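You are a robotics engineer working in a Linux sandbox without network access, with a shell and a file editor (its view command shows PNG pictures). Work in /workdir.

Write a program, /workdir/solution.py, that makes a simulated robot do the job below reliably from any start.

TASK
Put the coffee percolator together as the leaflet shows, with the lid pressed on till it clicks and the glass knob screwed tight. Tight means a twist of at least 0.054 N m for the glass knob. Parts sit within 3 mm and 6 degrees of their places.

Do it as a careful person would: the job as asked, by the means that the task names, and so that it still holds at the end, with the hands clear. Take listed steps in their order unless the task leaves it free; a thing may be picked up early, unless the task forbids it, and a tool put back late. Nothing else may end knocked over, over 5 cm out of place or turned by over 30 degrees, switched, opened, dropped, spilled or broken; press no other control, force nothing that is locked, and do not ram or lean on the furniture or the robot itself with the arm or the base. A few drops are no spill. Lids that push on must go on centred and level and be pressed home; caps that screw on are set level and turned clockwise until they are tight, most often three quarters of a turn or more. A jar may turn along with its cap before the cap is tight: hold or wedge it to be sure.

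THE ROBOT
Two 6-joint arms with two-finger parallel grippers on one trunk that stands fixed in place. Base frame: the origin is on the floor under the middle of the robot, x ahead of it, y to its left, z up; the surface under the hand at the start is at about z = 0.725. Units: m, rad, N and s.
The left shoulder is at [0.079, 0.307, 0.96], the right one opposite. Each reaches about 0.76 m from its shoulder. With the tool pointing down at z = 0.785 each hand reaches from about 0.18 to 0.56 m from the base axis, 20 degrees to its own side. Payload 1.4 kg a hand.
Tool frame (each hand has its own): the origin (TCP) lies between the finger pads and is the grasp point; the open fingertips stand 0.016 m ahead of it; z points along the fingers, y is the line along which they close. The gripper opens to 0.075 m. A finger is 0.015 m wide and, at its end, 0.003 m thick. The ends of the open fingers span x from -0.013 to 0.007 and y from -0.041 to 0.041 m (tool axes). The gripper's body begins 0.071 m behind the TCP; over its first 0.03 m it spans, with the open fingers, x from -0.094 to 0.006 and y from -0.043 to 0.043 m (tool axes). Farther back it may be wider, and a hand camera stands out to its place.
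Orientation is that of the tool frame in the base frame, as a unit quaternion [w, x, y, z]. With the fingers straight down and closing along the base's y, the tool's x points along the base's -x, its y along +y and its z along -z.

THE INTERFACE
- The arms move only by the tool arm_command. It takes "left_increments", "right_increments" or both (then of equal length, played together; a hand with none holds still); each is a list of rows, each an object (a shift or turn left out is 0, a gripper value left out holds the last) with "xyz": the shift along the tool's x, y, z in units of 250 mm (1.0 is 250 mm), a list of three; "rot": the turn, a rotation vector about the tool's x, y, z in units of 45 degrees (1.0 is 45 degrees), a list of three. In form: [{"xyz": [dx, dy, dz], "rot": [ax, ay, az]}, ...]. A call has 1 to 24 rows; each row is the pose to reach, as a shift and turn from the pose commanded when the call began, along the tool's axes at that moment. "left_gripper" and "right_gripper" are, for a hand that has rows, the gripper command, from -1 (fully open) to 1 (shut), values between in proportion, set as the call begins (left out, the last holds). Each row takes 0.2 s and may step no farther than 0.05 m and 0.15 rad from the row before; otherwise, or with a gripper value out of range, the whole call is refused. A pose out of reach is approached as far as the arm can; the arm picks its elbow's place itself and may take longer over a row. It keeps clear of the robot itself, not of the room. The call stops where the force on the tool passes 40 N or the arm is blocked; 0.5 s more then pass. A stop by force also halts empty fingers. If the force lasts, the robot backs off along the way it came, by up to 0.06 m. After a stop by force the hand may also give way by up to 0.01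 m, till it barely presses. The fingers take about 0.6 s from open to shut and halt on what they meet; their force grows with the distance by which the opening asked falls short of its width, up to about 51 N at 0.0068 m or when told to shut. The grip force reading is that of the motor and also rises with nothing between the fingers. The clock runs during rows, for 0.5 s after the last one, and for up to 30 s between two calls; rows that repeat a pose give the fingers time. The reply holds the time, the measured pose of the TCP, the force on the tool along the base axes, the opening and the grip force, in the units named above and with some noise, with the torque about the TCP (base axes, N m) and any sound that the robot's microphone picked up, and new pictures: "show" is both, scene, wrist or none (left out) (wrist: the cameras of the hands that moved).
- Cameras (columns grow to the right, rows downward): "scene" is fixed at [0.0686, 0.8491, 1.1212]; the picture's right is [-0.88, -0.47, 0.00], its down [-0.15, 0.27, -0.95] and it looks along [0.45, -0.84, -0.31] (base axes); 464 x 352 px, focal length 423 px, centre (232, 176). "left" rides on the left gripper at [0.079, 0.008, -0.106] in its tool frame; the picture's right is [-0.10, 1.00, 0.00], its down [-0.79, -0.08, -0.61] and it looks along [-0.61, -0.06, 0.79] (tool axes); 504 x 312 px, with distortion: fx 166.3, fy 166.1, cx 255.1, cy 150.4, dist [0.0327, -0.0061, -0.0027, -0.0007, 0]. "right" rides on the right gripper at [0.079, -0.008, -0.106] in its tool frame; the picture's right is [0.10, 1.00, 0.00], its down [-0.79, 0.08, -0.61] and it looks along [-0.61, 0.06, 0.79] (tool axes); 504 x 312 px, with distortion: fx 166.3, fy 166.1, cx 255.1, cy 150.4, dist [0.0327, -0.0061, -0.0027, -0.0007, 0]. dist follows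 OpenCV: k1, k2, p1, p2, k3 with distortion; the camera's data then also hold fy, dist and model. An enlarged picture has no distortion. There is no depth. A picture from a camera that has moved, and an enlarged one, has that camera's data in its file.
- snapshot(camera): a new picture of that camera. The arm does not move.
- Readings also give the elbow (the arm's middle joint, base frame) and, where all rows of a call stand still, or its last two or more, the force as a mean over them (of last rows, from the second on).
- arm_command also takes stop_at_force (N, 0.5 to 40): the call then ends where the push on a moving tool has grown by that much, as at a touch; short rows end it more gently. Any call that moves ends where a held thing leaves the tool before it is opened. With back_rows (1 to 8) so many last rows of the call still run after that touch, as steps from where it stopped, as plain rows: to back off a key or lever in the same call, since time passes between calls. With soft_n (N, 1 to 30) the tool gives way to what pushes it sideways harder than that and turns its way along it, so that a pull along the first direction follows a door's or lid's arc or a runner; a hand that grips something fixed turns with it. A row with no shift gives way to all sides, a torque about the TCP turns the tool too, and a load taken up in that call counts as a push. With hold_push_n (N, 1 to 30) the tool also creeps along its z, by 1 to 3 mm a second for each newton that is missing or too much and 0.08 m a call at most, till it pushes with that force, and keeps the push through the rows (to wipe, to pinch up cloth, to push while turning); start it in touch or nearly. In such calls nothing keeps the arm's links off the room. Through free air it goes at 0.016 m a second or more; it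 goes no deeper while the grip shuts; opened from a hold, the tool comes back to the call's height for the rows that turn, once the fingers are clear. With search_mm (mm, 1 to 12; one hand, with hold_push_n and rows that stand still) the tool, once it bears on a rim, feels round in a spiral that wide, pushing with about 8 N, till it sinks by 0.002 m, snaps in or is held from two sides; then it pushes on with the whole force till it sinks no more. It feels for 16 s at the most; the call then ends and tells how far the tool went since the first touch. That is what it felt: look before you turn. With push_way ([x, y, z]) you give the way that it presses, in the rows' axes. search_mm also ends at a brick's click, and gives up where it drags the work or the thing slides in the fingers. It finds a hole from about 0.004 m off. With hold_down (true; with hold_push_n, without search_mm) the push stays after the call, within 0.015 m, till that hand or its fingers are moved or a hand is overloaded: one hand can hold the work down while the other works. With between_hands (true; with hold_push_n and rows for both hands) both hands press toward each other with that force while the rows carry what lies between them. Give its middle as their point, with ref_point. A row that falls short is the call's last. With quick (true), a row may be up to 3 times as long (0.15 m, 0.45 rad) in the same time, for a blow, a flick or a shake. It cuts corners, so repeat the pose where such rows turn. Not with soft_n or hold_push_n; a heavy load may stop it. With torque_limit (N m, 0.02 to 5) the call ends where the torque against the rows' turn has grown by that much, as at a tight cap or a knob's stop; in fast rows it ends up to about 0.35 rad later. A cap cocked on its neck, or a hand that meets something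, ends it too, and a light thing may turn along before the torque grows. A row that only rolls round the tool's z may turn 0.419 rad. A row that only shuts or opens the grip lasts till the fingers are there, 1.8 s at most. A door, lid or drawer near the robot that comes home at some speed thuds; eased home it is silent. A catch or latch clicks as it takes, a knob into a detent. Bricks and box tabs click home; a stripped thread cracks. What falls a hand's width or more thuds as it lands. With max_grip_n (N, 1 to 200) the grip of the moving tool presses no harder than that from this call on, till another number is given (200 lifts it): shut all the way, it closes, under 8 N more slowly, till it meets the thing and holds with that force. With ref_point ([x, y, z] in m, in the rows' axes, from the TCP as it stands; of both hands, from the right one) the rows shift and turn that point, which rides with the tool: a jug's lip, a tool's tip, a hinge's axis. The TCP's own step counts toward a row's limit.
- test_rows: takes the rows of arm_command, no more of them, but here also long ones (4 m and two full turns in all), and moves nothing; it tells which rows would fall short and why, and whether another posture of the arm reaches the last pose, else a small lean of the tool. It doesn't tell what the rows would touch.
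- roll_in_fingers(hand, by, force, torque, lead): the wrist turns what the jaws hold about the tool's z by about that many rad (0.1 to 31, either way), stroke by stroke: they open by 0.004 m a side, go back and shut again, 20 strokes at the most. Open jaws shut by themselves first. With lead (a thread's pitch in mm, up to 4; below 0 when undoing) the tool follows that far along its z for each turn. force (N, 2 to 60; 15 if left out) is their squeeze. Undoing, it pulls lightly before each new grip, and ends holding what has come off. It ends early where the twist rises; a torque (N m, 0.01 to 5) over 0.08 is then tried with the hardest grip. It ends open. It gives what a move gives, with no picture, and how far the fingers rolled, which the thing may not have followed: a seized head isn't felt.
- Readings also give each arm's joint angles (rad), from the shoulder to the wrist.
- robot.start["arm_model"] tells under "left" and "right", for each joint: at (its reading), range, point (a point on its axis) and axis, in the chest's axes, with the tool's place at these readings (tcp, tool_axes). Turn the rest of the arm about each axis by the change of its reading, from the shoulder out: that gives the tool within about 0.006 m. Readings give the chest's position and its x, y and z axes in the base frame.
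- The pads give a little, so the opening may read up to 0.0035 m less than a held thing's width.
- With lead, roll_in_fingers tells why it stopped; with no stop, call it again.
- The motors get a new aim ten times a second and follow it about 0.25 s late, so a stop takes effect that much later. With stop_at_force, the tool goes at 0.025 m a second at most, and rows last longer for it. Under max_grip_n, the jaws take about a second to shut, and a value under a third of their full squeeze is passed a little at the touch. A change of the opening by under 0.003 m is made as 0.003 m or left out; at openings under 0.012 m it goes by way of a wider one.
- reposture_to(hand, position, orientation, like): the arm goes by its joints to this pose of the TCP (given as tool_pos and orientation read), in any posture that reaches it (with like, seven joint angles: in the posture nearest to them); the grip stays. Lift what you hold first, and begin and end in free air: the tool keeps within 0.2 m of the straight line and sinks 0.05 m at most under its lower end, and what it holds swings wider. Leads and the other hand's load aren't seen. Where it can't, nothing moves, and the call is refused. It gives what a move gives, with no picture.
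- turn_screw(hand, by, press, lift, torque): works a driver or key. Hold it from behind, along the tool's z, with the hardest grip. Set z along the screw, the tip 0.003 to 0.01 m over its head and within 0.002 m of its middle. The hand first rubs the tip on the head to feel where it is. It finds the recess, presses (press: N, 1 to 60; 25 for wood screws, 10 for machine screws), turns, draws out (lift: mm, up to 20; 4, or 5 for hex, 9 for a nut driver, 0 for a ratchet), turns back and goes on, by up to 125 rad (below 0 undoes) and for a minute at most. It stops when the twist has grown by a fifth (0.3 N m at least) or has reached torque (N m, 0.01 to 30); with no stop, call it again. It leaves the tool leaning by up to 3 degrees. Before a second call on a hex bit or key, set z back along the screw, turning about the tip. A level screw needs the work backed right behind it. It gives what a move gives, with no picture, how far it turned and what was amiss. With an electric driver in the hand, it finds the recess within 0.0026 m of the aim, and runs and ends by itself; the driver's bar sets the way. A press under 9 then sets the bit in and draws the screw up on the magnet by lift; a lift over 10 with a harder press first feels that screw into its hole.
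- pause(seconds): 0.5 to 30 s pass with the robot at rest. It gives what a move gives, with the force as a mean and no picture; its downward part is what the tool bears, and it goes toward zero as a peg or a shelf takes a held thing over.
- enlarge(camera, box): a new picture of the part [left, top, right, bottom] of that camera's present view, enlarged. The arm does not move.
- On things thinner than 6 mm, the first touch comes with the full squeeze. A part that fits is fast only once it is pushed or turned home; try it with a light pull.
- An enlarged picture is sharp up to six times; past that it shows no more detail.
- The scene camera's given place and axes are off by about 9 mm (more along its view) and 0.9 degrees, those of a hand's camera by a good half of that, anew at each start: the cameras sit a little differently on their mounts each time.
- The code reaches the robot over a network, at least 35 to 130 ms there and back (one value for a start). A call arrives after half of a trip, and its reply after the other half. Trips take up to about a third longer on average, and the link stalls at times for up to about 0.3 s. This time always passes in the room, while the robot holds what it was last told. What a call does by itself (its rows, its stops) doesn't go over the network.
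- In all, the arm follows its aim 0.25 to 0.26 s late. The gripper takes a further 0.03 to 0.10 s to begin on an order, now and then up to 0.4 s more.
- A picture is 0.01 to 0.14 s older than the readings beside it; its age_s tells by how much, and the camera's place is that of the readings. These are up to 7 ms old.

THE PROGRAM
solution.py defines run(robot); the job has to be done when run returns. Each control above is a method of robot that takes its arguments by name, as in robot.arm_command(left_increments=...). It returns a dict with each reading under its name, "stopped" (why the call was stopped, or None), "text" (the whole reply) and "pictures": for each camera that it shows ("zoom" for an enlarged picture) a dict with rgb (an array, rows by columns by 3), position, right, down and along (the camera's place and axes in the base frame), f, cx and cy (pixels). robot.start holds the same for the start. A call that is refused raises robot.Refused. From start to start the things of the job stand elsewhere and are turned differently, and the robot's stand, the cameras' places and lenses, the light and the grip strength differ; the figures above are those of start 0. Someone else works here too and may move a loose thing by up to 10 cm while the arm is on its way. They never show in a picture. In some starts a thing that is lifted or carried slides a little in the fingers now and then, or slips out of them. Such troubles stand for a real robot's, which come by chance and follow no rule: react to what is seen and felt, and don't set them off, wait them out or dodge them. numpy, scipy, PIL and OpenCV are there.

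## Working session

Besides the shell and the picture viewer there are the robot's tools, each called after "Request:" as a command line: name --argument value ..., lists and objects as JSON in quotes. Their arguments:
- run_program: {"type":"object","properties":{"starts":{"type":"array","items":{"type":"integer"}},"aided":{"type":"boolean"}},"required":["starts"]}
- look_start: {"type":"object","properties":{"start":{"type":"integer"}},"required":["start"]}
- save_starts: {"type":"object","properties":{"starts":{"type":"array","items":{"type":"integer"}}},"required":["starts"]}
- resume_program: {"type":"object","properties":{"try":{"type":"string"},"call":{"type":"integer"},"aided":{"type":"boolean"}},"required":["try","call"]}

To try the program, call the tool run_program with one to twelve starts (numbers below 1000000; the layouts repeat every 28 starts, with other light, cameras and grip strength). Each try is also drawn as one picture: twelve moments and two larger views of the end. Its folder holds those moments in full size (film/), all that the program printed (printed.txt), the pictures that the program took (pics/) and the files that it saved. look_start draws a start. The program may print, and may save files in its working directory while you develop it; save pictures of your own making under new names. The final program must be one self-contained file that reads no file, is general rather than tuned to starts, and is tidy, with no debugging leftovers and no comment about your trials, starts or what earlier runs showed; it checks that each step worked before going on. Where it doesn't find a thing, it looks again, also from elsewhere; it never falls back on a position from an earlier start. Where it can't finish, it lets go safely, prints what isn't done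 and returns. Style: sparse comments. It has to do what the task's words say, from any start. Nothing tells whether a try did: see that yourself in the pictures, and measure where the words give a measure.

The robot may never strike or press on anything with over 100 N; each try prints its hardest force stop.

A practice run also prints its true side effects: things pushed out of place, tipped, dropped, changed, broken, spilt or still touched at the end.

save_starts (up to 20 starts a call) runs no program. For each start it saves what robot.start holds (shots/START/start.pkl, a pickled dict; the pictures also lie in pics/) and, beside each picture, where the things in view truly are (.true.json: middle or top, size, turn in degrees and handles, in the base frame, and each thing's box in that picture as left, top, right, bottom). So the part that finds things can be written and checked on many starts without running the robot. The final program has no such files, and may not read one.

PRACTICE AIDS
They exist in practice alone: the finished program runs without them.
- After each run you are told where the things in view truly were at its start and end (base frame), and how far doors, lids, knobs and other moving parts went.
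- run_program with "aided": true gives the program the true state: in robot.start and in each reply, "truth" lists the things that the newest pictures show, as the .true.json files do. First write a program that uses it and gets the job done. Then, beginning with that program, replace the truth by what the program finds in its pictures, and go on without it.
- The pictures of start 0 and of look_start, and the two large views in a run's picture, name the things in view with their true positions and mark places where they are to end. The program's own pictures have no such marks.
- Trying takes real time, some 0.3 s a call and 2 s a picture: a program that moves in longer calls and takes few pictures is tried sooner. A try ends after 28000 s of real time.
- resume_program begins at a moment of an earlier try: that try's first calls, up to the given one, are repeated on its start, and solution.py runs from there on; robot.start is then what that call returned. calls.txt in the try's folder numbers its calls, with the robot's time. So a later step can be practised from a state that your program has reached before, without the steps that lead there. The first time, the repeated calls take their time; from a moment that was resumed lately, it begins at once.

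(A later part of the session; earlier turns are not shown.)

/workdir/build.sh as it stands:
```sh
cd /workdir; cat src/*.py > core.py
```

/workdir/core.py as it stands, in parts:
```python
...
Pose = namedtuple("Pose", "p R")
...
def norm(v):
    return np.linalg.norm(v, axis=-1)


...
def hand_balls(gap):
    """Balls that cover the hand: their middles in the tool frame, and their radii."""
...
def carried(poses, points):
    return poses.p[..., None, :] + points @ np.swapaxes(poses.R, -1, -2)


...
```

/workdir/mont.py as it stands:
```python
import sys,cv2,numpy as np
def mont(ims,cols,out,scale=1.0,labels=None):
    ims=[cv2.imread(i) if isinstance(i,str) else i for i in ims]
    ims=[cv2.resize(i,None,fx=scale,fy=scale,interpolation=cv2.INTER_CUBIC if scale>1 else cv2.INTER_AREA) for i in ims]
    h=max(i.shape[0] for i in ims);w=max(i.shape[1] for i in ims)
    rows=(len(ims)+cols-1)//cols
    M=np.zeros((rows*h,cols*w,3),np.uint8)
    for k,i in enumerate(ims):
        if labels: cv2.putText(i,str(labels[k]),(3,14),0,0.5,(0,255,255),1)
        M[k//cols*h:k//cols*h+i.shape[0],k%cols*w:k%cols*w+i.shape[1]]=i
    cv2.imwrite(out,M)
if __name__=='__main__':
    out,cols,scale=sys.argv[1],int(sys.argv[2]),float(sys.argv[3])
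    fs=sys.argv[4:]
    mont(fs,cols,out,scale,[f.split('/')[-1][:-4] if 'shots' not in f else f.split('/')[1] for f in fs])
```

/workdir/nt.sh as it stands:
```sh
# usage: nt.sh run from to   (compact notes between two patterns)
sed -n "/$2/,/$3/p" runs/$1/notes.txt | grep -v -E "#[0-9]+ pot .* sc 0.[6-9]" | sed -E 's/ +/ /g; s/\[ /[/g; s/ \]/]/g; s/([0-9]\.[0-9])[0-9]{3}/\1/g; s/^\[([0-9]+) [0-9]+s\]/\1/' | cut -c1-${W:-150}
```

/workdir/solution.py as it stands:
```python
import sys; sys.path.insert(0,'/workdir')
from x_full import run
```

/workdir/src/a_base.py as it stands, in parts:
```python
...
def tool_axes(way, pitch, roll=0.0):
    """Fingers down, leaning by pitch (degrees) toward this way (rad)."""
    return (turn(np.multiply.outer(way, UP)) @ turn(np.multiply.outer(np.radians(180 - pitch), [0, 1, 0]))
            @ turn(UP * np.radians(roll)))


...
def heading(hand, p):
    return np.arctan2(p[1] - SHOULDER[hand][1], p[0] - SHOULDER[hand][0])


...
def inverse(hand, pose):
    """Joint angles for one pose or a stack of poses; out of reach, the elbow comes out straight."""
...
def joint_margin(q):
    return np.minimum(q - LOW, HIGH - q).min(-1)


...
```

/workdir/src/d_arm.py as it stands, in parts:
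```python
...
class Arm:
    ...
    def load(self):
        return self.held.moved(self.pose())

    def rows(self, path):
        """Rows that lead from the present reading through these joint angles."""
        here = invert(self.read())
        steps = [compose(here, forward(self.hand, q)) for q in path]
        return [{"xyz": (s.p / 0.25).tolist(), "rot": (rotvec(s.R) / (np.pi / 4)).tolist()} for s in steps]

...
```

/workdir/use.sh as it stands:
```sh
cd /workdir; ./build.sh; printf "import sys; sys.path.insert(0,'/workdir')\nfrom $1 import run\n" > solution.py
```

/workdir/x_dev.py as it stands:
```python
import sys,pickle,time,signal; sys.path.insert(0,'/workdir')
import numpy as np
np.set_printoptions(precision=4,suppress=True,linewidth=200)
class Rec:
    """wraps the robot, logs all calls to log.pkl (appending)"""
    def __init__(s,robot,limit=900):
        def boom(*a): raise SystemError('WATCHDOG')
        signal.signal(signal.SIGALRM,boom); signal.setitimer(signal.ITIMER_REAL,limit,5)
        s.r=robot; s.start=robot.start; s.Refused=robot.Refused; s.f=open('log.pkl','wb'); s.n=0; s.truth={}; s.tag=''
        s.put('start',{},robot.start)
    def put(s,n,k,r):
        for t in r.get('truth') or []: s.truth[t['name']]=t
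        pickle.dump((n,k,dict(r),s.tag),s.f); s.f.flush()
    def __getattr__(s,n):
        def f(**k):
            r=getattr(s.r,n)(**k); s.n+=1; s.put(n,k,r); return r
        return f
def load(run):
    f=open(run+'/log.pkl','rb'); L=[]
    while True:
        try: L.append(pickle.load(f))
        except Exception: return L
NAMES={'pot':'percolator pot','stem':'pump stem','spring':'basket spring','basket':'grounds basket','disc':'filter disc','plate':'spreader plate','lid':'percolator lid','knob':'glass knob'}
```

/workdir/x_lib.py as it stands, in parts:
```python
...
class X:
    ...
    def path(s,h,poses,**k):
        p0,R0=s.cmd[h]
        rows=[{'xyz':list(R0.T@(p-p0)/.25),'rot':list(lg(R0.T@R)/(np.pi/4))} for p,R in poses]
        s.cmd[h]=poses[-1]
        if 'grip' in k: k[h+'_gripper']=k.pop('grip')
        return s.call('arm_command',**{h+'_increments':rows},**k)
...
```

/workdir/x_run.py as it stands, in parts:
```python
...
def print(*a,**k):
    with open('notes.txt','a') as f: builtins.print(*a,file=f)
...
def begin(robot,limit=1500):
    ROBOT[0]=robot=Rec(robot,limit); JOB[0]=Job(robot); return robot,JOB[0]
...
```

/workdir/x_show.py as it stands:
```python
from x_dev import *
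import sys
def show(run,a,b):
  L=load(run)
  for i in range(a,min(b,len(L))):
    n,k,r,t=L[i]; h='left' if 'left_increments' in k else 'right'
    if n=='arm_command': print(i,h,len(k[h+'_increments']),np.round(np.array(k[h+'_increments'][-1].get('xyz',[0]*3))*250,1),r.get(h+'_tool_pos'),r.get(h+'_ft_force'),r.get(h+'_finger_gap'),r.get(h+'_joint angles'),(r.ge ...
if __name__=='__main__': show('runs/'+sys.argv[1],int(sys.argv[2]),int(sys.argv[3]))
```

```bash
cd /workdir; grep -h "lower" runs/017_start9/notes.txt runs/017_start0/notes.txt runs/017_start5/notes.txt | cut -c1-120 | head -50; W=140 ./nt.sh 017_start5 "===== pump" "===== basket" | head -60
```

```text
[75 196s] lower 0.006 [-0.3442 -0.1059  0.7212] [2.0, -0.4, 3.6]
[121 282s] lower 0.137 [0.2359 0.4926 0.118 ] [0.6, -0.1, 1.8]
[124 290s] lower 0.071 [ 1.4509 -0.1544 -0.877 ] [-1.5, 1.0, 0.1]
[198 430s] lower 0.137 [-0.5047  0.7878 -0.674 ] [-5.8, 3.6, -1.5]
[201 439s] lower 0.084 [ 0.3591 -0.0577  0.2578] [0.6, 0.1, 0.6]
[257 541s] lower 0.137 [-0.6787  0.7867  0.7122] [1.1, -0.5, 1.1]
[260 550s] lower 0.087 [-0.9354  0.9742 -0.1524] [2.2, 0.4, 0.3]
[295 620s] lower 0.137 [ 0.3487 -1.1271  1.6079] [-1.1, -0.3, 0.5]
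[298 627s] lower 0.118 [ 0.1779 -0.2001 -0.4327] [-1.4, 0.4, 1.2]
[366 751s] lower 0.133 [-0.5165 -0.3065  1.8273] [2.8, -1.1, -1.4]
[71 182s] lower 0.006 [-0.1222  0.5741  1.5901] [0.1, 1.1, 0.3]
[126 278s] lower 0.137 [ 7.3168 -8.8712  8.0019] [-0.1, -0.7, 10.8]
[129 283s] lower 0.153 [-3.07    1.4617 -4.9317] [-1.5, 0.5, 4.7]
[149 320s] lower 0.137 [0.1522 0.2864 1.1162] [0.4, 0.3, 0.5]
[152 327s] lower 0.074 [1.6824 0.2977 1.5888] [-0.4, 0.7, 0.8]
[192 399s] lower 0.137 [0.6679 0.9525 3.1021] [-0.1, 0.5, 0.5]
[195 407s] lower 0.084 [-0.4402 -0.5889 -1.3317] [-1.4, 1.4, 0.3]
[239 489s] lower 0.137 [-2.0415  0.1309  0.6675] [-0.4, 0.9, 1.0]
[242 497s] lower 0.093 [1.0815 0.1158 1.077 ] [0.6, -0.4, 0.8]
[278 564s] lower 0.137 [0.4514 0.5405 1.3283] [-0.8, -0.5, -0.1]
[281 571s] lower 0.118 [ 0.4045 -0.9201  0.7339] [0.8, -1.0, 0.3]
[354 696s] lower 0.133 [-0.8485 -0.4827  1.1125] [1.5, 0.3, -0.2]
[74 180s] lower 0.006 [-0.1906 -0.6451  1.1015] [-0.4, 0.4, 0.2]
[124 271s] lower 0.137 [ 0.0705 -0.5414  2.2645] [0.2, 0.7, 0.7]
[127 278s] lower 0.077 [ 51.8153 -17.2363  39.7444] [-0.5, 0.0, 21.8]
38 ===== pump stem
42 #2 examine left stem sc 0.87 d [2.1 -0.3 -1.9] da 1.4 tilt 0.6 [np.float64(0.87)]
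42 plan left 0 20 None
46 #3 sight left stem sc 0.91 d [0.9 0.9 1.7] da 0.1 tilt 0.7
51 #4 sight left stem sc 0.90 d [-0.5 -0.5 -1.1] da 0.1 tilt 0.8
54 gripped 0.0 [-0.3 -0.433 -1.0]
56 #5 held left stem sc 0.88 d [0.6 0.2 0.7] da 0.2 tilt 0.8
61 #8 held left stem sc 0.88 d [-0.1 -0.4 0.6] da 0.3 tilt 1.1
64 aim [-0.5 -0.9 -0.3] 0.5
67 aim [-0.7 1.3 -1.4] 0.1
69 aim [0.5 -0.7 -0.1] 0.1
71 aim [0.5 -0.9 -0.0] 0.1
73 aim [-0.603 0.5 -0.1] 0.1
74 lower 0.006 [-0.1 -0.6 1.1] [-0.4, 0.4, 0.2]
75 press 2 None [0.4 0.1 0.8] [-0.2, -0.7, 3.8] None
75 foot [-2.0 0.1 5.8]
80 #16 seated stem sc 0.78 d [0.8 1. -0.9] da 1.9 tilt 1.9
 TRUTH stem [1. 0.] [4. 148.] tilt 2 yaw -72.0 pot [0.437, 0.166, 0.792] -78.0 0
80 ===== spring
84 #17 examine left spring sc 0.76 d [9.9 9.6 1.] da 2.9 tilt 2.9 [np.float64(0.76), np.float64(0.59)]
87 #18 examine left spring sc 0.76 d [14.6 9.3 -2.5] da 4.7 tilt 4.7 [np.float64(0.76), np.float64(0.76)]
87 plan left 0 20 None
91 #19 sight left spring sc 0.81 d [-2. 1.2 0.9] da 4.2 tilt 2.2
94 #20 sight left spring sc 0.88 d [-0.1 -1.1 2.2] da 1.6 tilt 1.8
97 gripped 0.0 [0.4 -0.8 0.0]
99 #21 held left spring sc 0.93 d [-0.2 -0.5 1.7] da 0.8 tilt 2.0
104 #24 held left spring sc 0.77 d [0.8 -0.2 -2.] da 1.7 tilt 1.2
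104 #25 stem stem sc 0.67 d [0. -0. 1.3] da 0.3 tilt 1.9
108 #28 held left spring sc 0.77 d [-0.2 0.5 3.] da 3.9 tilt 4.1
108 #29 stem stem sc 0.65 d [-0. -0.1 0.2] da 0.1 tilt 1.9
108 aim [-0.0 -0.0 1.4] 4.0
111 #32 held left spring sc 0.71 d [2.3 -0.2 -1.5] da 3.7 tilt 3.4
111 #33 stem stem sc 0.70 d [-0.3 0.1 -0.3] da 0.4 tilt 2.3
111 aim [2.8 0.1 -1.1] 3.3
114 #36 held left spring sc 0.72 d [-0.2 -0.3 0.5] da 1.0 tilt 1.3
114 #37 stem stem sc 0.72 d [-0.2 -0. -0.6] da 0.2 tilt 2.5
114 aim [0.6 1.4 0.0] 1.244
117 #40 held left spring sc 0.74 d [-2. -0.8 1.3] da 0.2 tilt 0.1
117 #41 stem stem sc 0.71 d [-0.1 0. 0.1] da 0.1 tilt 2.6
117 aim [-2.442 1.2 0.3] 0.0
120 #44 held left spring sc 0.71 d [0.1 -0.4 -2.4] da 0.7 tilt 0.7
120 #45 stem stem sc 0.72 d [-0. -0. 0.] da 0.0 tilt 2.6
120 aim [-1.3 -0.4 -3.1] 0.7
123 #48 held left spring sc 0.73 d [0. -0.4 0.2] da 1.6 tilt 1.4
123 #49 stem stem sc 0.75 d [0. -0. 0.1] da 0.0 tilt 2.6
123 aim [-0.6 -0.4 -1.5] 1.367
124 lower 0.137 [0.0 -0.5 2.2] [0.2, 0.7, 0.7]
126 #52 held left spring sc 0.71 d [0.2 0. 1.] da 1.3 tilt 1.5
126 #53 stem stem sc 0.83 d [0.2 -1.1 -0.] da 0.8 tilt 2.7
126 entered 140.0 1.4
126 depth 77.0
127 lower 0.077 [51.8 -17.2 39.7] [-0.5, 0.0, 21.8]
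127 foot [60.3 -19.7 119.2]
132 #56 seated spring sc 0.90 d [-2.3 0.1 12.4] da 0.8 tilt 0.8
132 #57 stem stem sc 0.75 d [1.1 0.4 0.5] da 2.5 tilt 0.3
132 TROUBLE the spring is not in its place
163 #58 stock pot [0.424 0.165] stem [0.426 0.165] basket [0.424 0.364] lid [0.588 -0.016] disc [0.446 -0.044] plate [0.482 0.476] knob [0.5
168 #61 seated spring sc 0.88 d [-0.8 0.3 7.1] da 2.4 tilt 2.4
168 #62 stem stem sc 0.76 d [0.1 0.1 -0.] da 0.2 tilt 0.3
168 TROUBLE there is no free pose for the spring
```

```bash
cd /workdir; ls runs/017_start5/ov | sed -n 25,60p | tr '\n' ' '; python3 mont.py v/a.jpg 4 0.8 runs/017_start5/ov/0{24,28,32,36,40,44}[ab]_held.jpg
```

```text
023a_pot.jpg 024a_held.jpg 024b_held.jpg 025a_stem.jpg 025b_stem.jpg 026a_pot.jpg 027a_pot.jpg 028a_held.jpg 028b_held.jpg 029a_stem.jpg 029b_stem.jpg 030a_pot.jpg 031a_pot.jpg 032a_held.jpg 032b_held.jpg 033a_stem.jpg 033b_stem.jpg 034a_pot.jpg 035a_pot.jpg 036a_held.jpg 036b_held.jpg 037a_stem.jpg 037b_stem.jpg 038a_pot.jpg 039a_pot.jpg 040a_held.jpg 040b_held.jpg 041a_stem.jpg 041b_stem.jpg 042a_pot.jpg 043a_pot.jpg 044a_held.jpg 044b_held.jpg 045a_stem.jpg 045b_stem.jpg 046a_pot.jpg 
```

View /workdir/v/a.jpg

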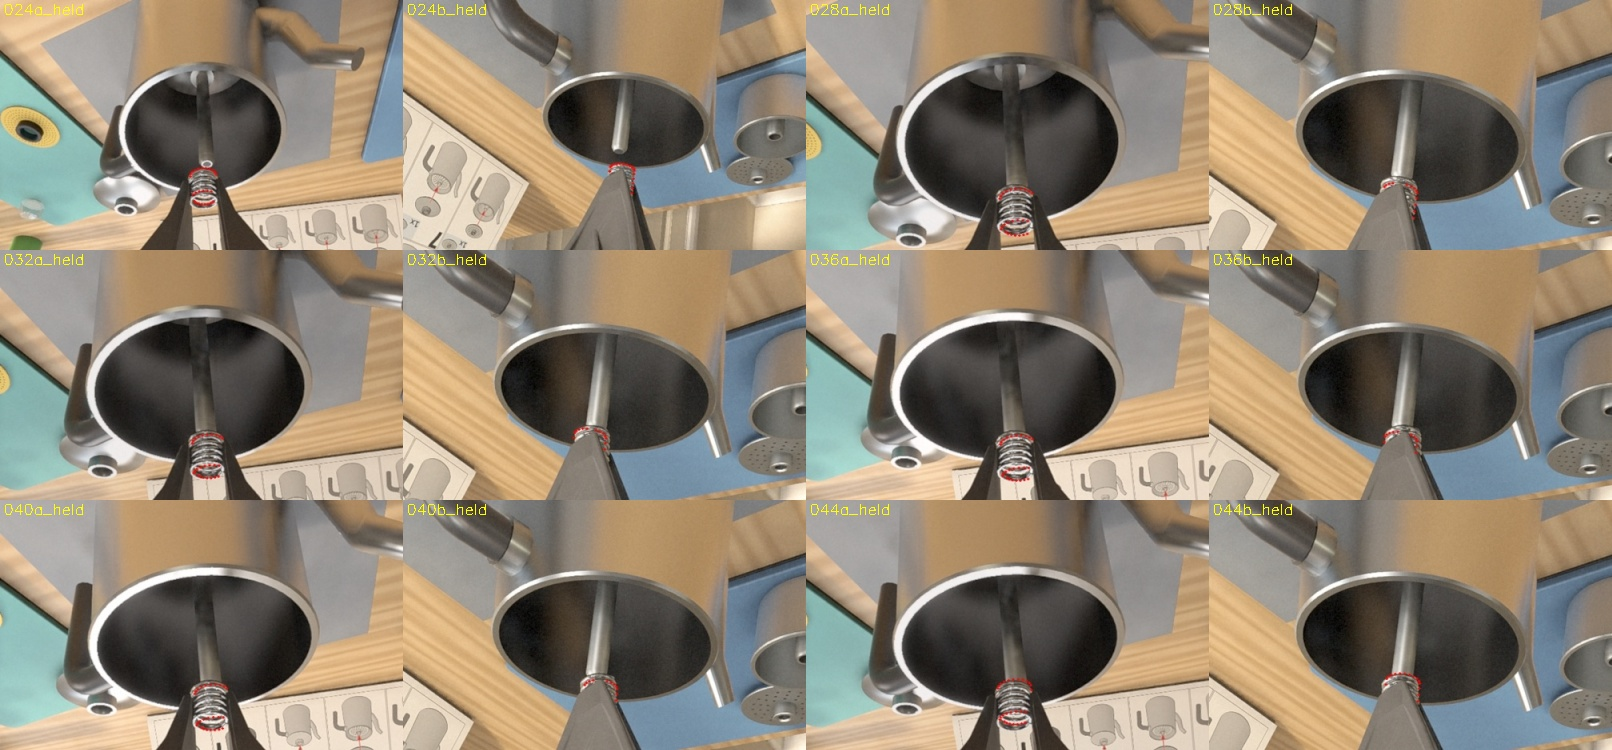

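```bash
cd /workdir; cat > x_k1.py <<'E'
from x_run import *
def run(robot):
    robot,J=begin(robot,500); arm=J.left; out=[]
    def test(pose):
        q=inverse('left',pose)
        if joint_margin(q)<0.03: return 'J'
        r=robot.test_rows(left_increments=arm.rows([q]))
        return r['text']
    texts={}
    for y in (0.3,0.1):
      for way,pitch in ((0,0),(0,20),(0,-20),(1.2,10),(-1.2,10)):
        for z in (0.75,0.80,0.86):
            row=''
            for x in np.arange(0.18,0.37,0.02):
                t=test(Pose(np.array([x,y,z]),tool_axes(way+heading('left',[x,y]),pitch)))
                out.append((x,y,z,way,pitch,t)); 
            pickle.dump(out,open('out.pkl','wb'))
E
./use.sh x_k1
```

```text
(no output)
```

Request:
run_program --starts '[2]'

```text
start 2: the program ran to its end; ended at 24 s after 278 calls; force stops 0; side effects: none; picture: runs/018_start2/film.png
truly, at the start (base frame, m): percolator pot middle [0.541, 0.194, 0.792], turned -77.0 degrees; pump stem middle [0.507, 0.42, 0.804], turned 99.0 degrees; basket spring middle [0.294, 0.012, 0.733], turned 47.0 degrees; grounds basket middle [0.263, 0.347, 0.753], turned -177.0 degrees; filter disc middle [0.453, -0.15, 0.738], turned -55.0 degrees; spreader plate middle [0.346, 0.504, 0.742], turned 106.0 degrees; percolator lid middle [0.43, 0.002, 0.749], turned 88.0 degrees; glass knob middle [0.312, -0.134, 0.748], turned 151.0 degrees; teal prep board middle [0.444, -0.083, 0.729], turned -70.0 degrees; blue prep board middle [0.396, 0.431, 0.729], turned -87.0 degrees; yellow beaker middle [0.535, -0.35, 0.769], turned -90.0 degrees
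truly, at the end (base frame, m): percolator pot middle [0.541, 0.194, 0.792], turned -77.0 degrees; pump stem middle [0.507, 0.42, 0.804], turned 99.0 degrees; basket spring middle [0.294, 0.012, 0.733], turned 47.0 degrees; grounds basket middle [0.263, 0.347, 0.753], turned -177.0 degrees; filter disc middle [0.453, -0.15, 0.738], turned -55.0 degrees; spreader plate middle [0.346, 0.504, 0.742], turned 106.0 degrees; percolator lid middle [0.43, 0.002, 0.749], turned 88.0 degrees; glass knob middle [0.312, -0.134, 0.748], turned 151.0 degrees; teal prep board middle [0.444, -0.083, 0.729], turned -70.0 degrees; blue prep board middle [0.396, 0.431, 0.729], turned -87.0 degrees; yellow beaker middle [0.535, -0.35, 0.769], turned -90.0 degrees
```

```bash
cd /workdir; cat > /tmp/a.py <<'E'
import pickle,collections,re,itertools
o=pickle.load(open('runs/018_start2/out.pkl','rb'))
c=collections.Counter(re.sub(r'[-\d.]+','#',t[5])[:260] for t in o)
for k,v in c.most_common(8): print(v,k)
keys=[k for k,_ in c.most_common()]
for key,g in itertools.groupby(o,lambda t:t[1:5]):
    print(key,''.join(str(keys.index(re.sub(r'[-\d.]+','#',t[5])[:260])) for t in g))
E
python3 /tmp/a.py; python3 x_show.py 017_start2 0 2000 | tail -12 | cut -c1-260; tail -25 runs/017_start2/notes.txt | cut -c1-160
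```

```text
213 every row is in reach
38 left hand would fall short: row # (row #: the arm would meet the robot's body; short by # m and # rad; no clear posture reaches the last pose from here; it does with the tool turned by [#, #, #] rad about the base axes)
22 J
13 left hand would fall short: row # (row #: the arm would meet the robot's body; short by # m and # rad; no clear posture reaches the last pose from here)
12 left hand would fall short: row # (row #: the arm would meet the other arm; short by # m and # rad; no clear posture reaches the last pose from here; it does with the tool turned by [#, #, #] rad about the base axes)
2 left hand would fall short: row # (row #: the arm would meet the other arm; short by # m and # rad; no clear posture reaches the last pose from here)
(0.3, 0.75, 0, 0) 2111000000
(0.3, 0.8, 0, 0) 1100000000
(0.3, 0.86, 0, 0) 1110000000
(0.3, 0.75, 0, 20) 2222211000
(0.3, 0.8, 0, 20) 2222000000
(0.3, 0.86, 0, 20) 2111100000
(0.3, 0.75, 0, -20) 0000000000
(0.3, 0.8, 0, -20) 0000000000
(0.3, 0.86, 0, -20) 1000000000
(0.3, 0.75, 1.2, 10) 2220000000
(0.3, 0.8, 1.2, 10) 2210000000
(0.3, 0.86, 1.2, 10) 1100000000
(0.3, 0.75, -1.2, 10) 2220000000
(0.3, 0.8, -1.2, 10) 2210000000
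(0.3, 0.86, -1.2, 10) 1100000000
(0.1, 0.75, 0, 0) 3100000000
(0.1, 0.8, 0, 0) 3300000000
(0.1, 0.86, 0, 0) 4400000000
(0.1, 0.75, 0, 20) 3311100000
(0.1, 0.8, 0, 20) 3310000000
(0.1, 0.86, 0, 20) 1100000000
(0.1, 0.75, 0, -20) 3400000000
(0.1, 0.8, 0, -20) 5544400000
(0.1, 0.86, 0, -20) 4444440002
(0.1, 0.75, 1.2, 10) 1111100000
(0.1, 0.8, 1.2, 10) 1000000000
(0.1, 0.86, 1.2, 10) 0000000000
(0.1, 0.75, -1.2, 10) 3311000000
(0.1, 0.8, -1.2, 10) 3310000000
(0.1, 0.86, -1.2, 10) 3100000000
388 left 6 [-36.1  72.5  64.8] [0.474, 0.4218, 0.9412] [0.1, -0.3, 0.6] 0.075 [-0.227, 0.656, 0.0, 1.096, 1.241, 1.595, -0.517]  
391 left 8 [ 95.4 -32.6 -16.7] [0.3733, 0.4188, 0.9428] [-4.1, -1.2, -1.3] 0.075 [-0.356, 0.546, 0.0, 1.306, 1.417, 1.59, 0.023]  
394 left 11 [79.7  7.6  8.6] [0.2961, 0.3966, 0.9433] [1.5, 0.2, 0.4] 0.075 [-0.541, -0.206, 0.0, 2.164, 0.909, 1.538, 0.848]  
397 right 12 [ 47.7   7.2 -38.4] [0.2996, -0.3491, 0.9812] [-1.2, -0.2, -0.4] 0.0745 [-0.215, -0.044, 0.0, 1.85, 1.218, 1.555, 0.007]  
398 left 12 [77.7 31.3 94.1] [0.2772, 0.3368, 0.8343] [-1.1, -0.5, -0.4] 0.075 [-0.159, -0.201, 0.0, 2.621, 0.351, 1.602, 0.075]  
399 left 6 [0 0 0] [0.2772, 0.3368, 0.8343] [0.6, 0.2, -0.8] 0.075 [-0.157, -0.201, 0.0, 2.621, 0.351, 1.602, 0.073]  
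401 left 3 [31.5 11.5 17. ] [0.2518, 0.342, 0.8077] [0.6, -0.1, 0.6] 0.075 [-0.218, -0.117, 0.0, 2.674, 0.316, 1.545, -0.086]  
402 left 6 [0 0 0] [0.2515, 0.3416, 0.8071] [-0.3, 0.5, 0.5] 0.0291 [-0.216, -0.115, 0.0, 2.676, 0.312, 1.545, -0.086]  
404 left 3 [ 4.3  1.6 30.4] [0.2545, 0.3428, 0.7827] [-2.0, -1.1, -0.4] 0.0291 [-0.22, 0.01, 0.0, 2.702, 0.168, 1.543, -0.094]  
405 left 1 [0.7 0.8 6. ] [0.2539, 0.3427, 0.7815] [-2.2, -1.0, 0.8] 0.0291 [-0.22, 0.017, 0.0, 2.702, 0.164, 1.543, -0.093]  
406 left 1 [-0.2  0.8  5. ] [0.2542, 0.3428, 0.7815] [-0.7, -0.9, 0.9] 0.0291 [-0.22, 0.017, 0.0, 2.7, 0.166, 1.543, -0.093]  
407 left 1 [0.1 0.8 4.9] [0.2542, 0.3428, 0.7815] [-2.1, -1.0, 0.8] 0.0291 [-0.22, 0.017, 0.0, 2.7, 0.166, 1.543, -0.093]  
[400 725s] plan left 0 20 None
[403 729s] #104 sight left basket sc 0.64 d [ 0.5  0.8 -0.7] da 0.3 tilt 0.3
[408 732s] #105 sight left basket sc 0.23 d [-4.5 -2.1 -0.8] da 0.9 tilt 1.0
[408 732s] TROUBLE the basket is not where it was seen
Traceback (most recent call last):
  File "/workdir/x_full.py", line 4, in run
    try: J.assemble(); builtins.print('done')
         ~~~~~~~~~~^^
  File "/workdir/core.py", line 1724, in assemble
    self.persist(self.install, shape)
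    ~~~~~~~~~~~~^^^^^^^^^^^^^^^^^^^^^
  File "/workdir/core.py", line 1716, in persist
    raise last
  File "/workdir/core.py", line 1712, in persist
    return step(*arguments, attempt)
  File "/workdir/core.py", line 1644, in install
    self.fetch(shape, 1 + attempt)
    ~~~~~~~~~~^^^^^^^^^^^^^^^^^^^^
  File "/workdir/core.py", line 1466, in fetch
    self.pick(arm, body, grip, lean)
    ~~~~~~~~~^^^^^^^^^^^^^^^^^^^^^^^
  File "/workdir/core.py", line 1396, in pick
    raise Trouble(f"the {shape.name} is not where it was seen")
core.Trouble: the basket is not where it was seen
```

```bash
cd /workdir; cat > /tmp/a.py <<'E'
import sys; sys.path.insert(0,'/workdir')
from core import *
import pickle
o=[t for t in pickle.load(open('runs/018_start2/out.pkl','rb')) if t[5]!='J' and 'other arm' not in t[5]]
m,r=hand_balls(0.075)
P=np.array([carried(Pose(np.array(t[:3]),tool_axes(t[3]+heading('left',t[:2]),t[4])),m) for t in o]); bad=np.array(['short' in t[5] for t in o])
res=[]
for X in np.arange(0.1,0.22,0.005):
  for Z in np.arange(0.8,1.05,0.01):
    d=np.stack([P[...,0]-X,P[...,2]-Z],-1); d=(norm(np.maximum(d,0))+np.minimum(d.max(-1),0)-r).min(1)
    res.append(((bad&(d>0)).sum()*3+(~bad&(d<=0)).sum(),(bad&(d>0)).sum(),round(X,3),round(Z,2)))
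print(sorted(res)[:8])
for t,p,b in zip(o,P,bad):
    if p[0,0]<0.2 and (b or p[0,0]<0.17): print(int(b),np.round(t[:5],2),'cam',p[0].round(3),'minx %.3f'%(p[:,0]-r).min()) if t[1]==0.3 or b and p[0,0]>.12 else 0
E
python3 /tmp/a.py | head -70
```

```text
[(np.int64(36), np.int64(7), np.float64(0.175), np.float64(0.86)), (np.int64(37), np.int64(9), np.float64(0.17), np.float64(0.86)), (np.int64(37), np.int64(10), np.float64(0.165), np.float64(0.86)), (np.int64(38), np.int64(9), np.float64(0.175), np.float64(0.85)), (np.int64(39), np.int64(8), np.float64(0.18), np.float64(0.85)), (np.int64(40), np.int64(11), np.float64(0.17), np.float64(0.85)), (np.int64(42), np.int64(5), np.float64(0.14), np.float64(1.0)), (np.int64(42), np.int64(5), np.float64(0.14), np.float64(1.01))]
1 [0.2  0.3  0.75 0.   0.  ] cam [0.103 0.3   0.878] minx 0.081
1 [0.22 0.3  0.75 0.   0.  ] cam [0.123 0.3   0.878] minx 0.101
1 [0.24 0.3  0.75 0.   0.  ] cam [0.143 0.3   0.878] minx 0.121
0 [0.26 0.3  0.75 0.   0.  ] cam [0.163 0.3   0.878] minx 0.141
1 [0.18 0.3  0.8  0.   0.  ] cam [0.083 0.3   0.928] minx 0.061
1 [0.2 0.3 0.8 0.  0. ] cam [0.103 0.3   0.928] minx 0.081
0 [0.22 0.3  0.8  0.   0.  ] cam [0.123 0.3   0.928] minx 0.101
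0 [0.24 0.3  0.8  0.   0.  ] cam [0.143 0.3   0.928] minx 0.121
0 [0.26 0.3  0.8  0.   0.  ] cam [0.163 0.3   0.928] minx 0.141
1 [0.18 0.3  0.86 0.   0.  ] cam [0.083 0.3   0.988] minx 0.061
1 [0.2  0.3  0.86 0.   0.  ] cam [0.103 0.3   0.988] minx 0.081
1 [0.22 0.3  0.86 0.   0.  ] cam [0.123 0.3   0.988] minx 0.101
0 [0.24 0.3  0.86 0.   0.  ] cam [0.143 0.3   0.988] minx 0.121
0 [0.26 0.3  0.86 0.   0.  ] cam [0.163 0.3   0.988] minx 0.141
1 [ 0.28  0.3   0.75  0.   20.  ] cam [0.145 0.3   0.837] minx 0.123
1 [ 0.3   0.3   0.75  0.   20.  ] cam [0.165 0.3   0.837] minx 0.143
0 [ 0.26  0.3   0.8   0.   20.  ] cam [0.125 0.3   0.887] minx 0.103
0 [ 0.28  0.3   0.8   0.   20.  ] cam [0.145 0.3   0.887] minx 0.123
0 [ 0.3  0.3  0.8  0.  20. ] cam [0.165 0.3   0.887] minx 0.143
1 [ 0.2   0.3   0.86  0.   20.  ] cam [0.065 0.3   0.947] minx 0.043
1 [ 0.22  0.3   0.86  0.   20.  ] cam [0.085 0.3   0.947] minx 0.063
1 [ 0.24  0.3   0.86  0.   20.  ] cam [0.105 0.3   0.947] minx 0.083
1 [ 0.26  0.3   0.86  0.   20.  ] cam [0.125 0.3   0.947] minx 0.103
0 [ 0.28  0.3   0.86  0.   20.  ] cam [0.145 0.3   0.947] minx 0.123
0 [ 0.3   0.3   0.86  0.   20.  ] cam [0.165 0.3   0.947] minx 0.143
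0 [  0.18   0.3    0.75   0.   -20.  ] cam [0.133 0.3   0.903] minx 0.111
0 [  0.2    0.3    0.75   0.   -20.  ] cam [0.153 0.3   0.903] minx 0.131
0 [  0.18   0.3    0.8    0.   -20.  ] cam [0.133 0.3   0.953] minx 0.111
0 [  0.2   0.3   0.8   0.  -20. ] cam [0.153 0.3   0.953] minx 0.131
1 [  0.18   0.3    0.86   0.   -20.  ] cam [0.133 0.3   1.013] minx 0.111
0 [  0.2    0.3    0.86   0.   -20.  ] cam [0.153 0.3   1.013] minx 0.131
1 [ 0.22  0.3   0.8   1.2  10.  ] cam [0.177 0.19  0.909] minx 0.155
1 [ 0.18  0.3   0.86  1.2  10.  ] cam [0.137 0.19  0.969] minx 0.115
1 [ 0.2   0.3   0.86  1.2  10.  ] cam [0.157 0.19  0.969] minx 0.135
1 [ 0.22  0.3   0.8  -1.2  10.  ] cam [0.177 0.41  0.909] minx 0.155
1 [ 0.18  0.3   0.86 -1.2  10.  ] cam [0.137 0.41  0.969] minx 0.115
1 [ 0.2   0.3   0.86 -1.2  10.  ] cam [0.157 0.41  0.969] minx 0.135
1 [0.18 0.1  0.75 0.   0.  ] cam [0.13  0.183 0.878] minx 0.108
1 [0.2  0.1  0.75 0.   0.  ] cam [0.144 0.179 0.878] minx 0.122
1 [0.18 0.1  0.8  0.   0.  ] cam [0.13  0.183 0.928] minx 0.108
1 [0.2 0.1 0.8 0.  0. ] cam [0.144 0.179 0.928] minx 0.122
1 [ 0.2   0.1   0.75  0.   20.  ] cam [0.123 0.211 0.837] minx 0.101
1 [ 0.22  0.1   0.75  0.   20.  ] cam [0.136 0.205 0.837] minx 0.114
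1 [ 0.24  0.1   0.75  0.   20.  ] cam [0.15  0.2   0.837] minx 0.128
1 [ 0.26  0.1   0.75  0.   20.  ] cam [0.165 0.195 0.837] minx 0.143
1 [ 0.2  0.1  0.8  0.  20. ] cam [0.123 0.211 0.887] minx 0.101
1 [ 0.22  0.1   0.8   0.   20.  ] cam [0.136 0.205 0.887] minx 0.114
1 [ 0.2   0.1   0.86  0.   20.  ] cam [0.123 0.211 0.947] minx 0.101
1 [  0.18   0.1    0.75   0.   -20.  ] cam [0.156 0.141 0.903] minx 0.134
1 [ 0.24  0.1   0.75  1.2  10.  ] cam [0.13  0.058 0.859] minx 0.108
1 [ 0.26  0.1   0.75  1.2  10.  ] cam [0.152 0.053 0.859] minx 0.130
```

```bash
cd /workdir; cat > /tmp/a.py <<'E'
import sys; sys.path.insert(0,'/workdir')
from core import *
import pickle
o=[t for t in pickle.load(open('runs/018_start2/out.pkl','rb')) if t[5]!='J' and 'other arm' not in t[5]]
m,r=hand_balls(0.075)
P=np.array([carried(Pose(np.array(t[:3]),tool_axes(t[3]+heading('left',t[:2]),t[4])),m) for t in o]); bad=np.array(['short' in t[5] for t in o])
for R in (0.05,0.06,0.07,0.08,0.09):
    d=(np.minimum(np.maximum(P[...,0]-.175,P[...,2]-.86),np.hypot(P[...,0]-.06,np.abs(P[...,1])-.3)-R)-r-.3*np.maximum(r-.003,0)).min(1)
    print(R,(bad&(d>.001)).sum(),(~bad&(d<=0.001)).sum(),[tuple(np.round(t[:5],2).tolist()) for t,b,e in zip(o,bad,d) if b and e>.001 and t[0]>.21])
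E
python3 /tmp/a.py
```

```text
0.05 0 30 []
0.06 0 33 []
0.07 0 35 []
0.08 0 38 []
0.09 0 41 []
```

```bash
cd /workdir; for s in 9 0; do grep -B2 -E "entered" runs/017_start$s/notes.txt | grep -v "^--" | sed -E 's/ +/ /g' | cut -c1-90; grep -A1 -E "seated" runs/017_start$s/notes.txt | grep -v -E "^--|=====" | sed -E 's/ +/ /g' | cut -c1-100; done; grep -h "pot .* sc" runs/017_start{9,0,5}/notes.txt | awk '{print $5,$8}' | sort | uniq -c | awk '{printf "%s:%s×%s ",$2,$3,$1}'
```

```text
[123 285s] #49 held left spring sc 0.72 d [-0.7 -0.1 1.9] da 0.2 tilt 0.7
[123 286s] #50 stem stem sc 0.49 d [-0.2 -0.8 0.6] da 0.5 tilt 0.8
[123 286s] entered 138.6876 0.8148
[200 433s] #82 held left basket sc 0.60 d [-0.1 -0.7 0.3] da 0.1 tilt 0.4
[200 434s] #83 stem stem sc 0.49 d [ 0. -0.3 0.3] da 0.4 tilt 1.0
[200 434s] entered 136.6769 0.3599
[259 545s] #107 held left disc sc 0.74 d [-0.9 -0.7 0.1] da 1.6 tilt 1.0
[259 545s] #108 stem stem sc 0.53 d [-0. 0.1 -0.1] da 0.1 tilt 0.5
[259 545s] entered 137.8632 1.0409
[297 624s] #127 held left plate sc 0.68 d [-1. -0.1 0.3] da 0.4 tilt 1.2
[297 624s] #128 stem stem sc 0.00 d [-0.4 -1. 0. ] da 0.0 tilt 0.5
[297 624s] entered 138.4683 1.2226
[368 755s] #158 pot right pot sc 0.73 d [0.1 0.5 0.4] da 0.1 tilt 0.1
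[368 755s] #159 held left lid sc 0.59 d [-0.5 -0.3 0.7] da 0.3 tilt 0.6
[368 755s] entered 134.5806 0.7112
[81 206s] #17 seated stem sc 0.66 d [ 0.6 -0.1 0.4] da 0.4 tilt 0.4
 TRUTH stem [1. 0.] [ 4. 146.] tilt 0 yaw -127.0 pot [0.519, 0.12, 0.792] 74.0 0
[129 298s] #53 seated spring sc 0.81 d [-2.1 -0.3 5.2] da 2.5 tilt 2.5
[129 298s] #54 stem stem sc 0.61 d [ 0.6 1.1 -0.2] da 0.4 tilt 0.9
[165 360s] #58 seated spring sc 0.84 d [-1.6 -0.2 4.4] da 1.9 tilt 1.9
[165 361s] #59 stem stem sc 0.65 d [-0.4 -0.2 -0.2] da 0.5 tilt 0.4
[207 452s] #86 seated basket sc 0.80 d [ 0.6 -0.4 0.4] da 1.0 tilt 1.0
[207 452s] #87 stem stem sc 0.68 d [-0.1 0.2 -0.4] da 0.4 tilt 0.6
[266 566s] #111 seated disc sc 0.85 d [-0.6 0.6 0.7] da 1.1 tilt 1.1
[266 566s] #112 stem stem sc 0.66 d [0.1 0.1 0. ] da 0.2 tilt 0.4
[304 641s] #131 seated plate sc 0.69 d [ 0.4 -0.8 0.7] da 1.3 tilt 1.3
[304 641s] #132 stem stem sc 0.69 d [ 0.2 0.3 -0.2] da 0.0 tilt 0.6
[128 281s] #51 held left spring sc 0.73 d [-0.3 -0.2 -0. ] da 1.8 tilt 1.7
[128 281s] #52 stem stem sc 0.49 d [ 0.7 -1. 0.2] da 0.9 tilt 0.6
[128 281s] entered 147.4383 1.7229
[151 323s] #79 held left spring sc 0.74 d [-0.6 0.3 0.4] da 1.2 tilt 0.3
[151 323s] #80 stem stem sc 0.71 d [-0.1 0. 0.1] da 0.1 tilt 0.3
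[151 323s] entered 138.735 0.3364
[194 403s] #107 held left basket sc 0.64 d [-0.1 -0.3 -0.5] da 0.2 tilt 0.3
[194 403s] #108 stem stem sc 0.49 d [-0. 0. -0.1] da 0.1 tilt 0.1
[194 403s] entered 140.7221 0.4361
[241 492s] #139 held left disc sc 0.77 d [-0.6 0.1 0.1] da 0.5 tilt 0.1
[241 492s] #140 stem stem sc 0.79 d [-0. -0.1 0.1] da 0.1 tilt 0.1
[241 492s] entered 138.0571 0.1704
[280 567s] #167 held left plate sc 0.71 d [-1.1 0.2 0.2] da 1.2 tilt 0.2
[280 567s] #168 stem stem sc 0.00 d [-0.1 -1.1 0. ] da 0.0 tilt 0.1
[280 567s] entered 138.1805 0.1998
[356 699s] #201 pot right pot sc 0.74 d [0.8 0.3 0.6] da 0.3 tilt 0.3
[356 700s] #202 held left lid sc 0.69 d [-1.1 -0.1 1.1] da 0.4 tilt 0.9
[356 700s] entered 133.8249 0.9526
[77 192s] #15 seated stem sc 0.76 d [-1. -0. 0.2] da 0.4 tilt 0.4
 TRUTH stem [-0. -0.] [ 4. 146.] tilt 0 yaw -165.0 pot [0.386, 0.041, 0.792] -59.0 0
[157 337s] #83 seated spring sc 0.81 d [-0.3 -0.9 -1.8] da 1.9 tilt 1.9
[157 338s] #84 stem stem sc 0.73 d [ 0.8 -0.4 0.5] da 0.6 tilt 0.4
[201 419s] #111 seated basket sc 0.82 d [-1.7 0.8 0.5] da 0.7 tilt 0.7
[201 419s] #112 stem stem sc 0.68 d [-0.6 0.3 -0.3] da 0.2 tilt 0.3
[247 506s] #143 seated disc sc 0.81 d [-1.8 0.4 0.1] da 1.3 tilt 1.3
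[247 507s] #144 stem stem sc 0.69 d [ 0.1 -0.1 -0.4] da 0.1 tilt 0.1
[287 586s] #171 seated plate sc 0.76 d [-2.3 0.9 1.1] da 0.7 tilt 0.7
[287 586s] #172 stem stem sc 0.69 d [ 0.1 -0.6 0.4] da 0.7 tilt 0.6
[364 725s] #205 seated lid sc 0.45 d [ 0.5 -0.4 -1.7] da 2.8 tilt 2.8
 TRUTH lid [ 1. -1.] [128. 161.] tilt 0 yaw 152.0 pot [0.385, 0.042, 0.792] -60.0 0
left:0.35×1 left:0.36×1 left:0.37×3 left:0.38×1 left:0.49×1 left:0.67×3 left:0.68×2 left:0.70×2 left:0.71×2 left:0.72×3 left:0.73×5 left:0.74×5 left:0.75×6 left:0.76×3 left:0.77×1 left:0.78×5 left:0.79×11 left:0.80×9 left:0.81×7 left:0.82×9 left:0.83×11 left:0.84×5 left:0.85×4 left:0.86×5 left:0.87×4 right:0.44×1 right:0.67×1 right:0.69×1 right:0.71×1 right:0.72×1 right:0.73×4 right:0.74×5 right:0.75×3 right:0.76×4 right:0.77×6 right:0.78×3 right:0.79×1 right:0.80×8 right:0.81×6 right:0.82×6 right:0.83×17 right:0.84×18 right:0.85×2 
```

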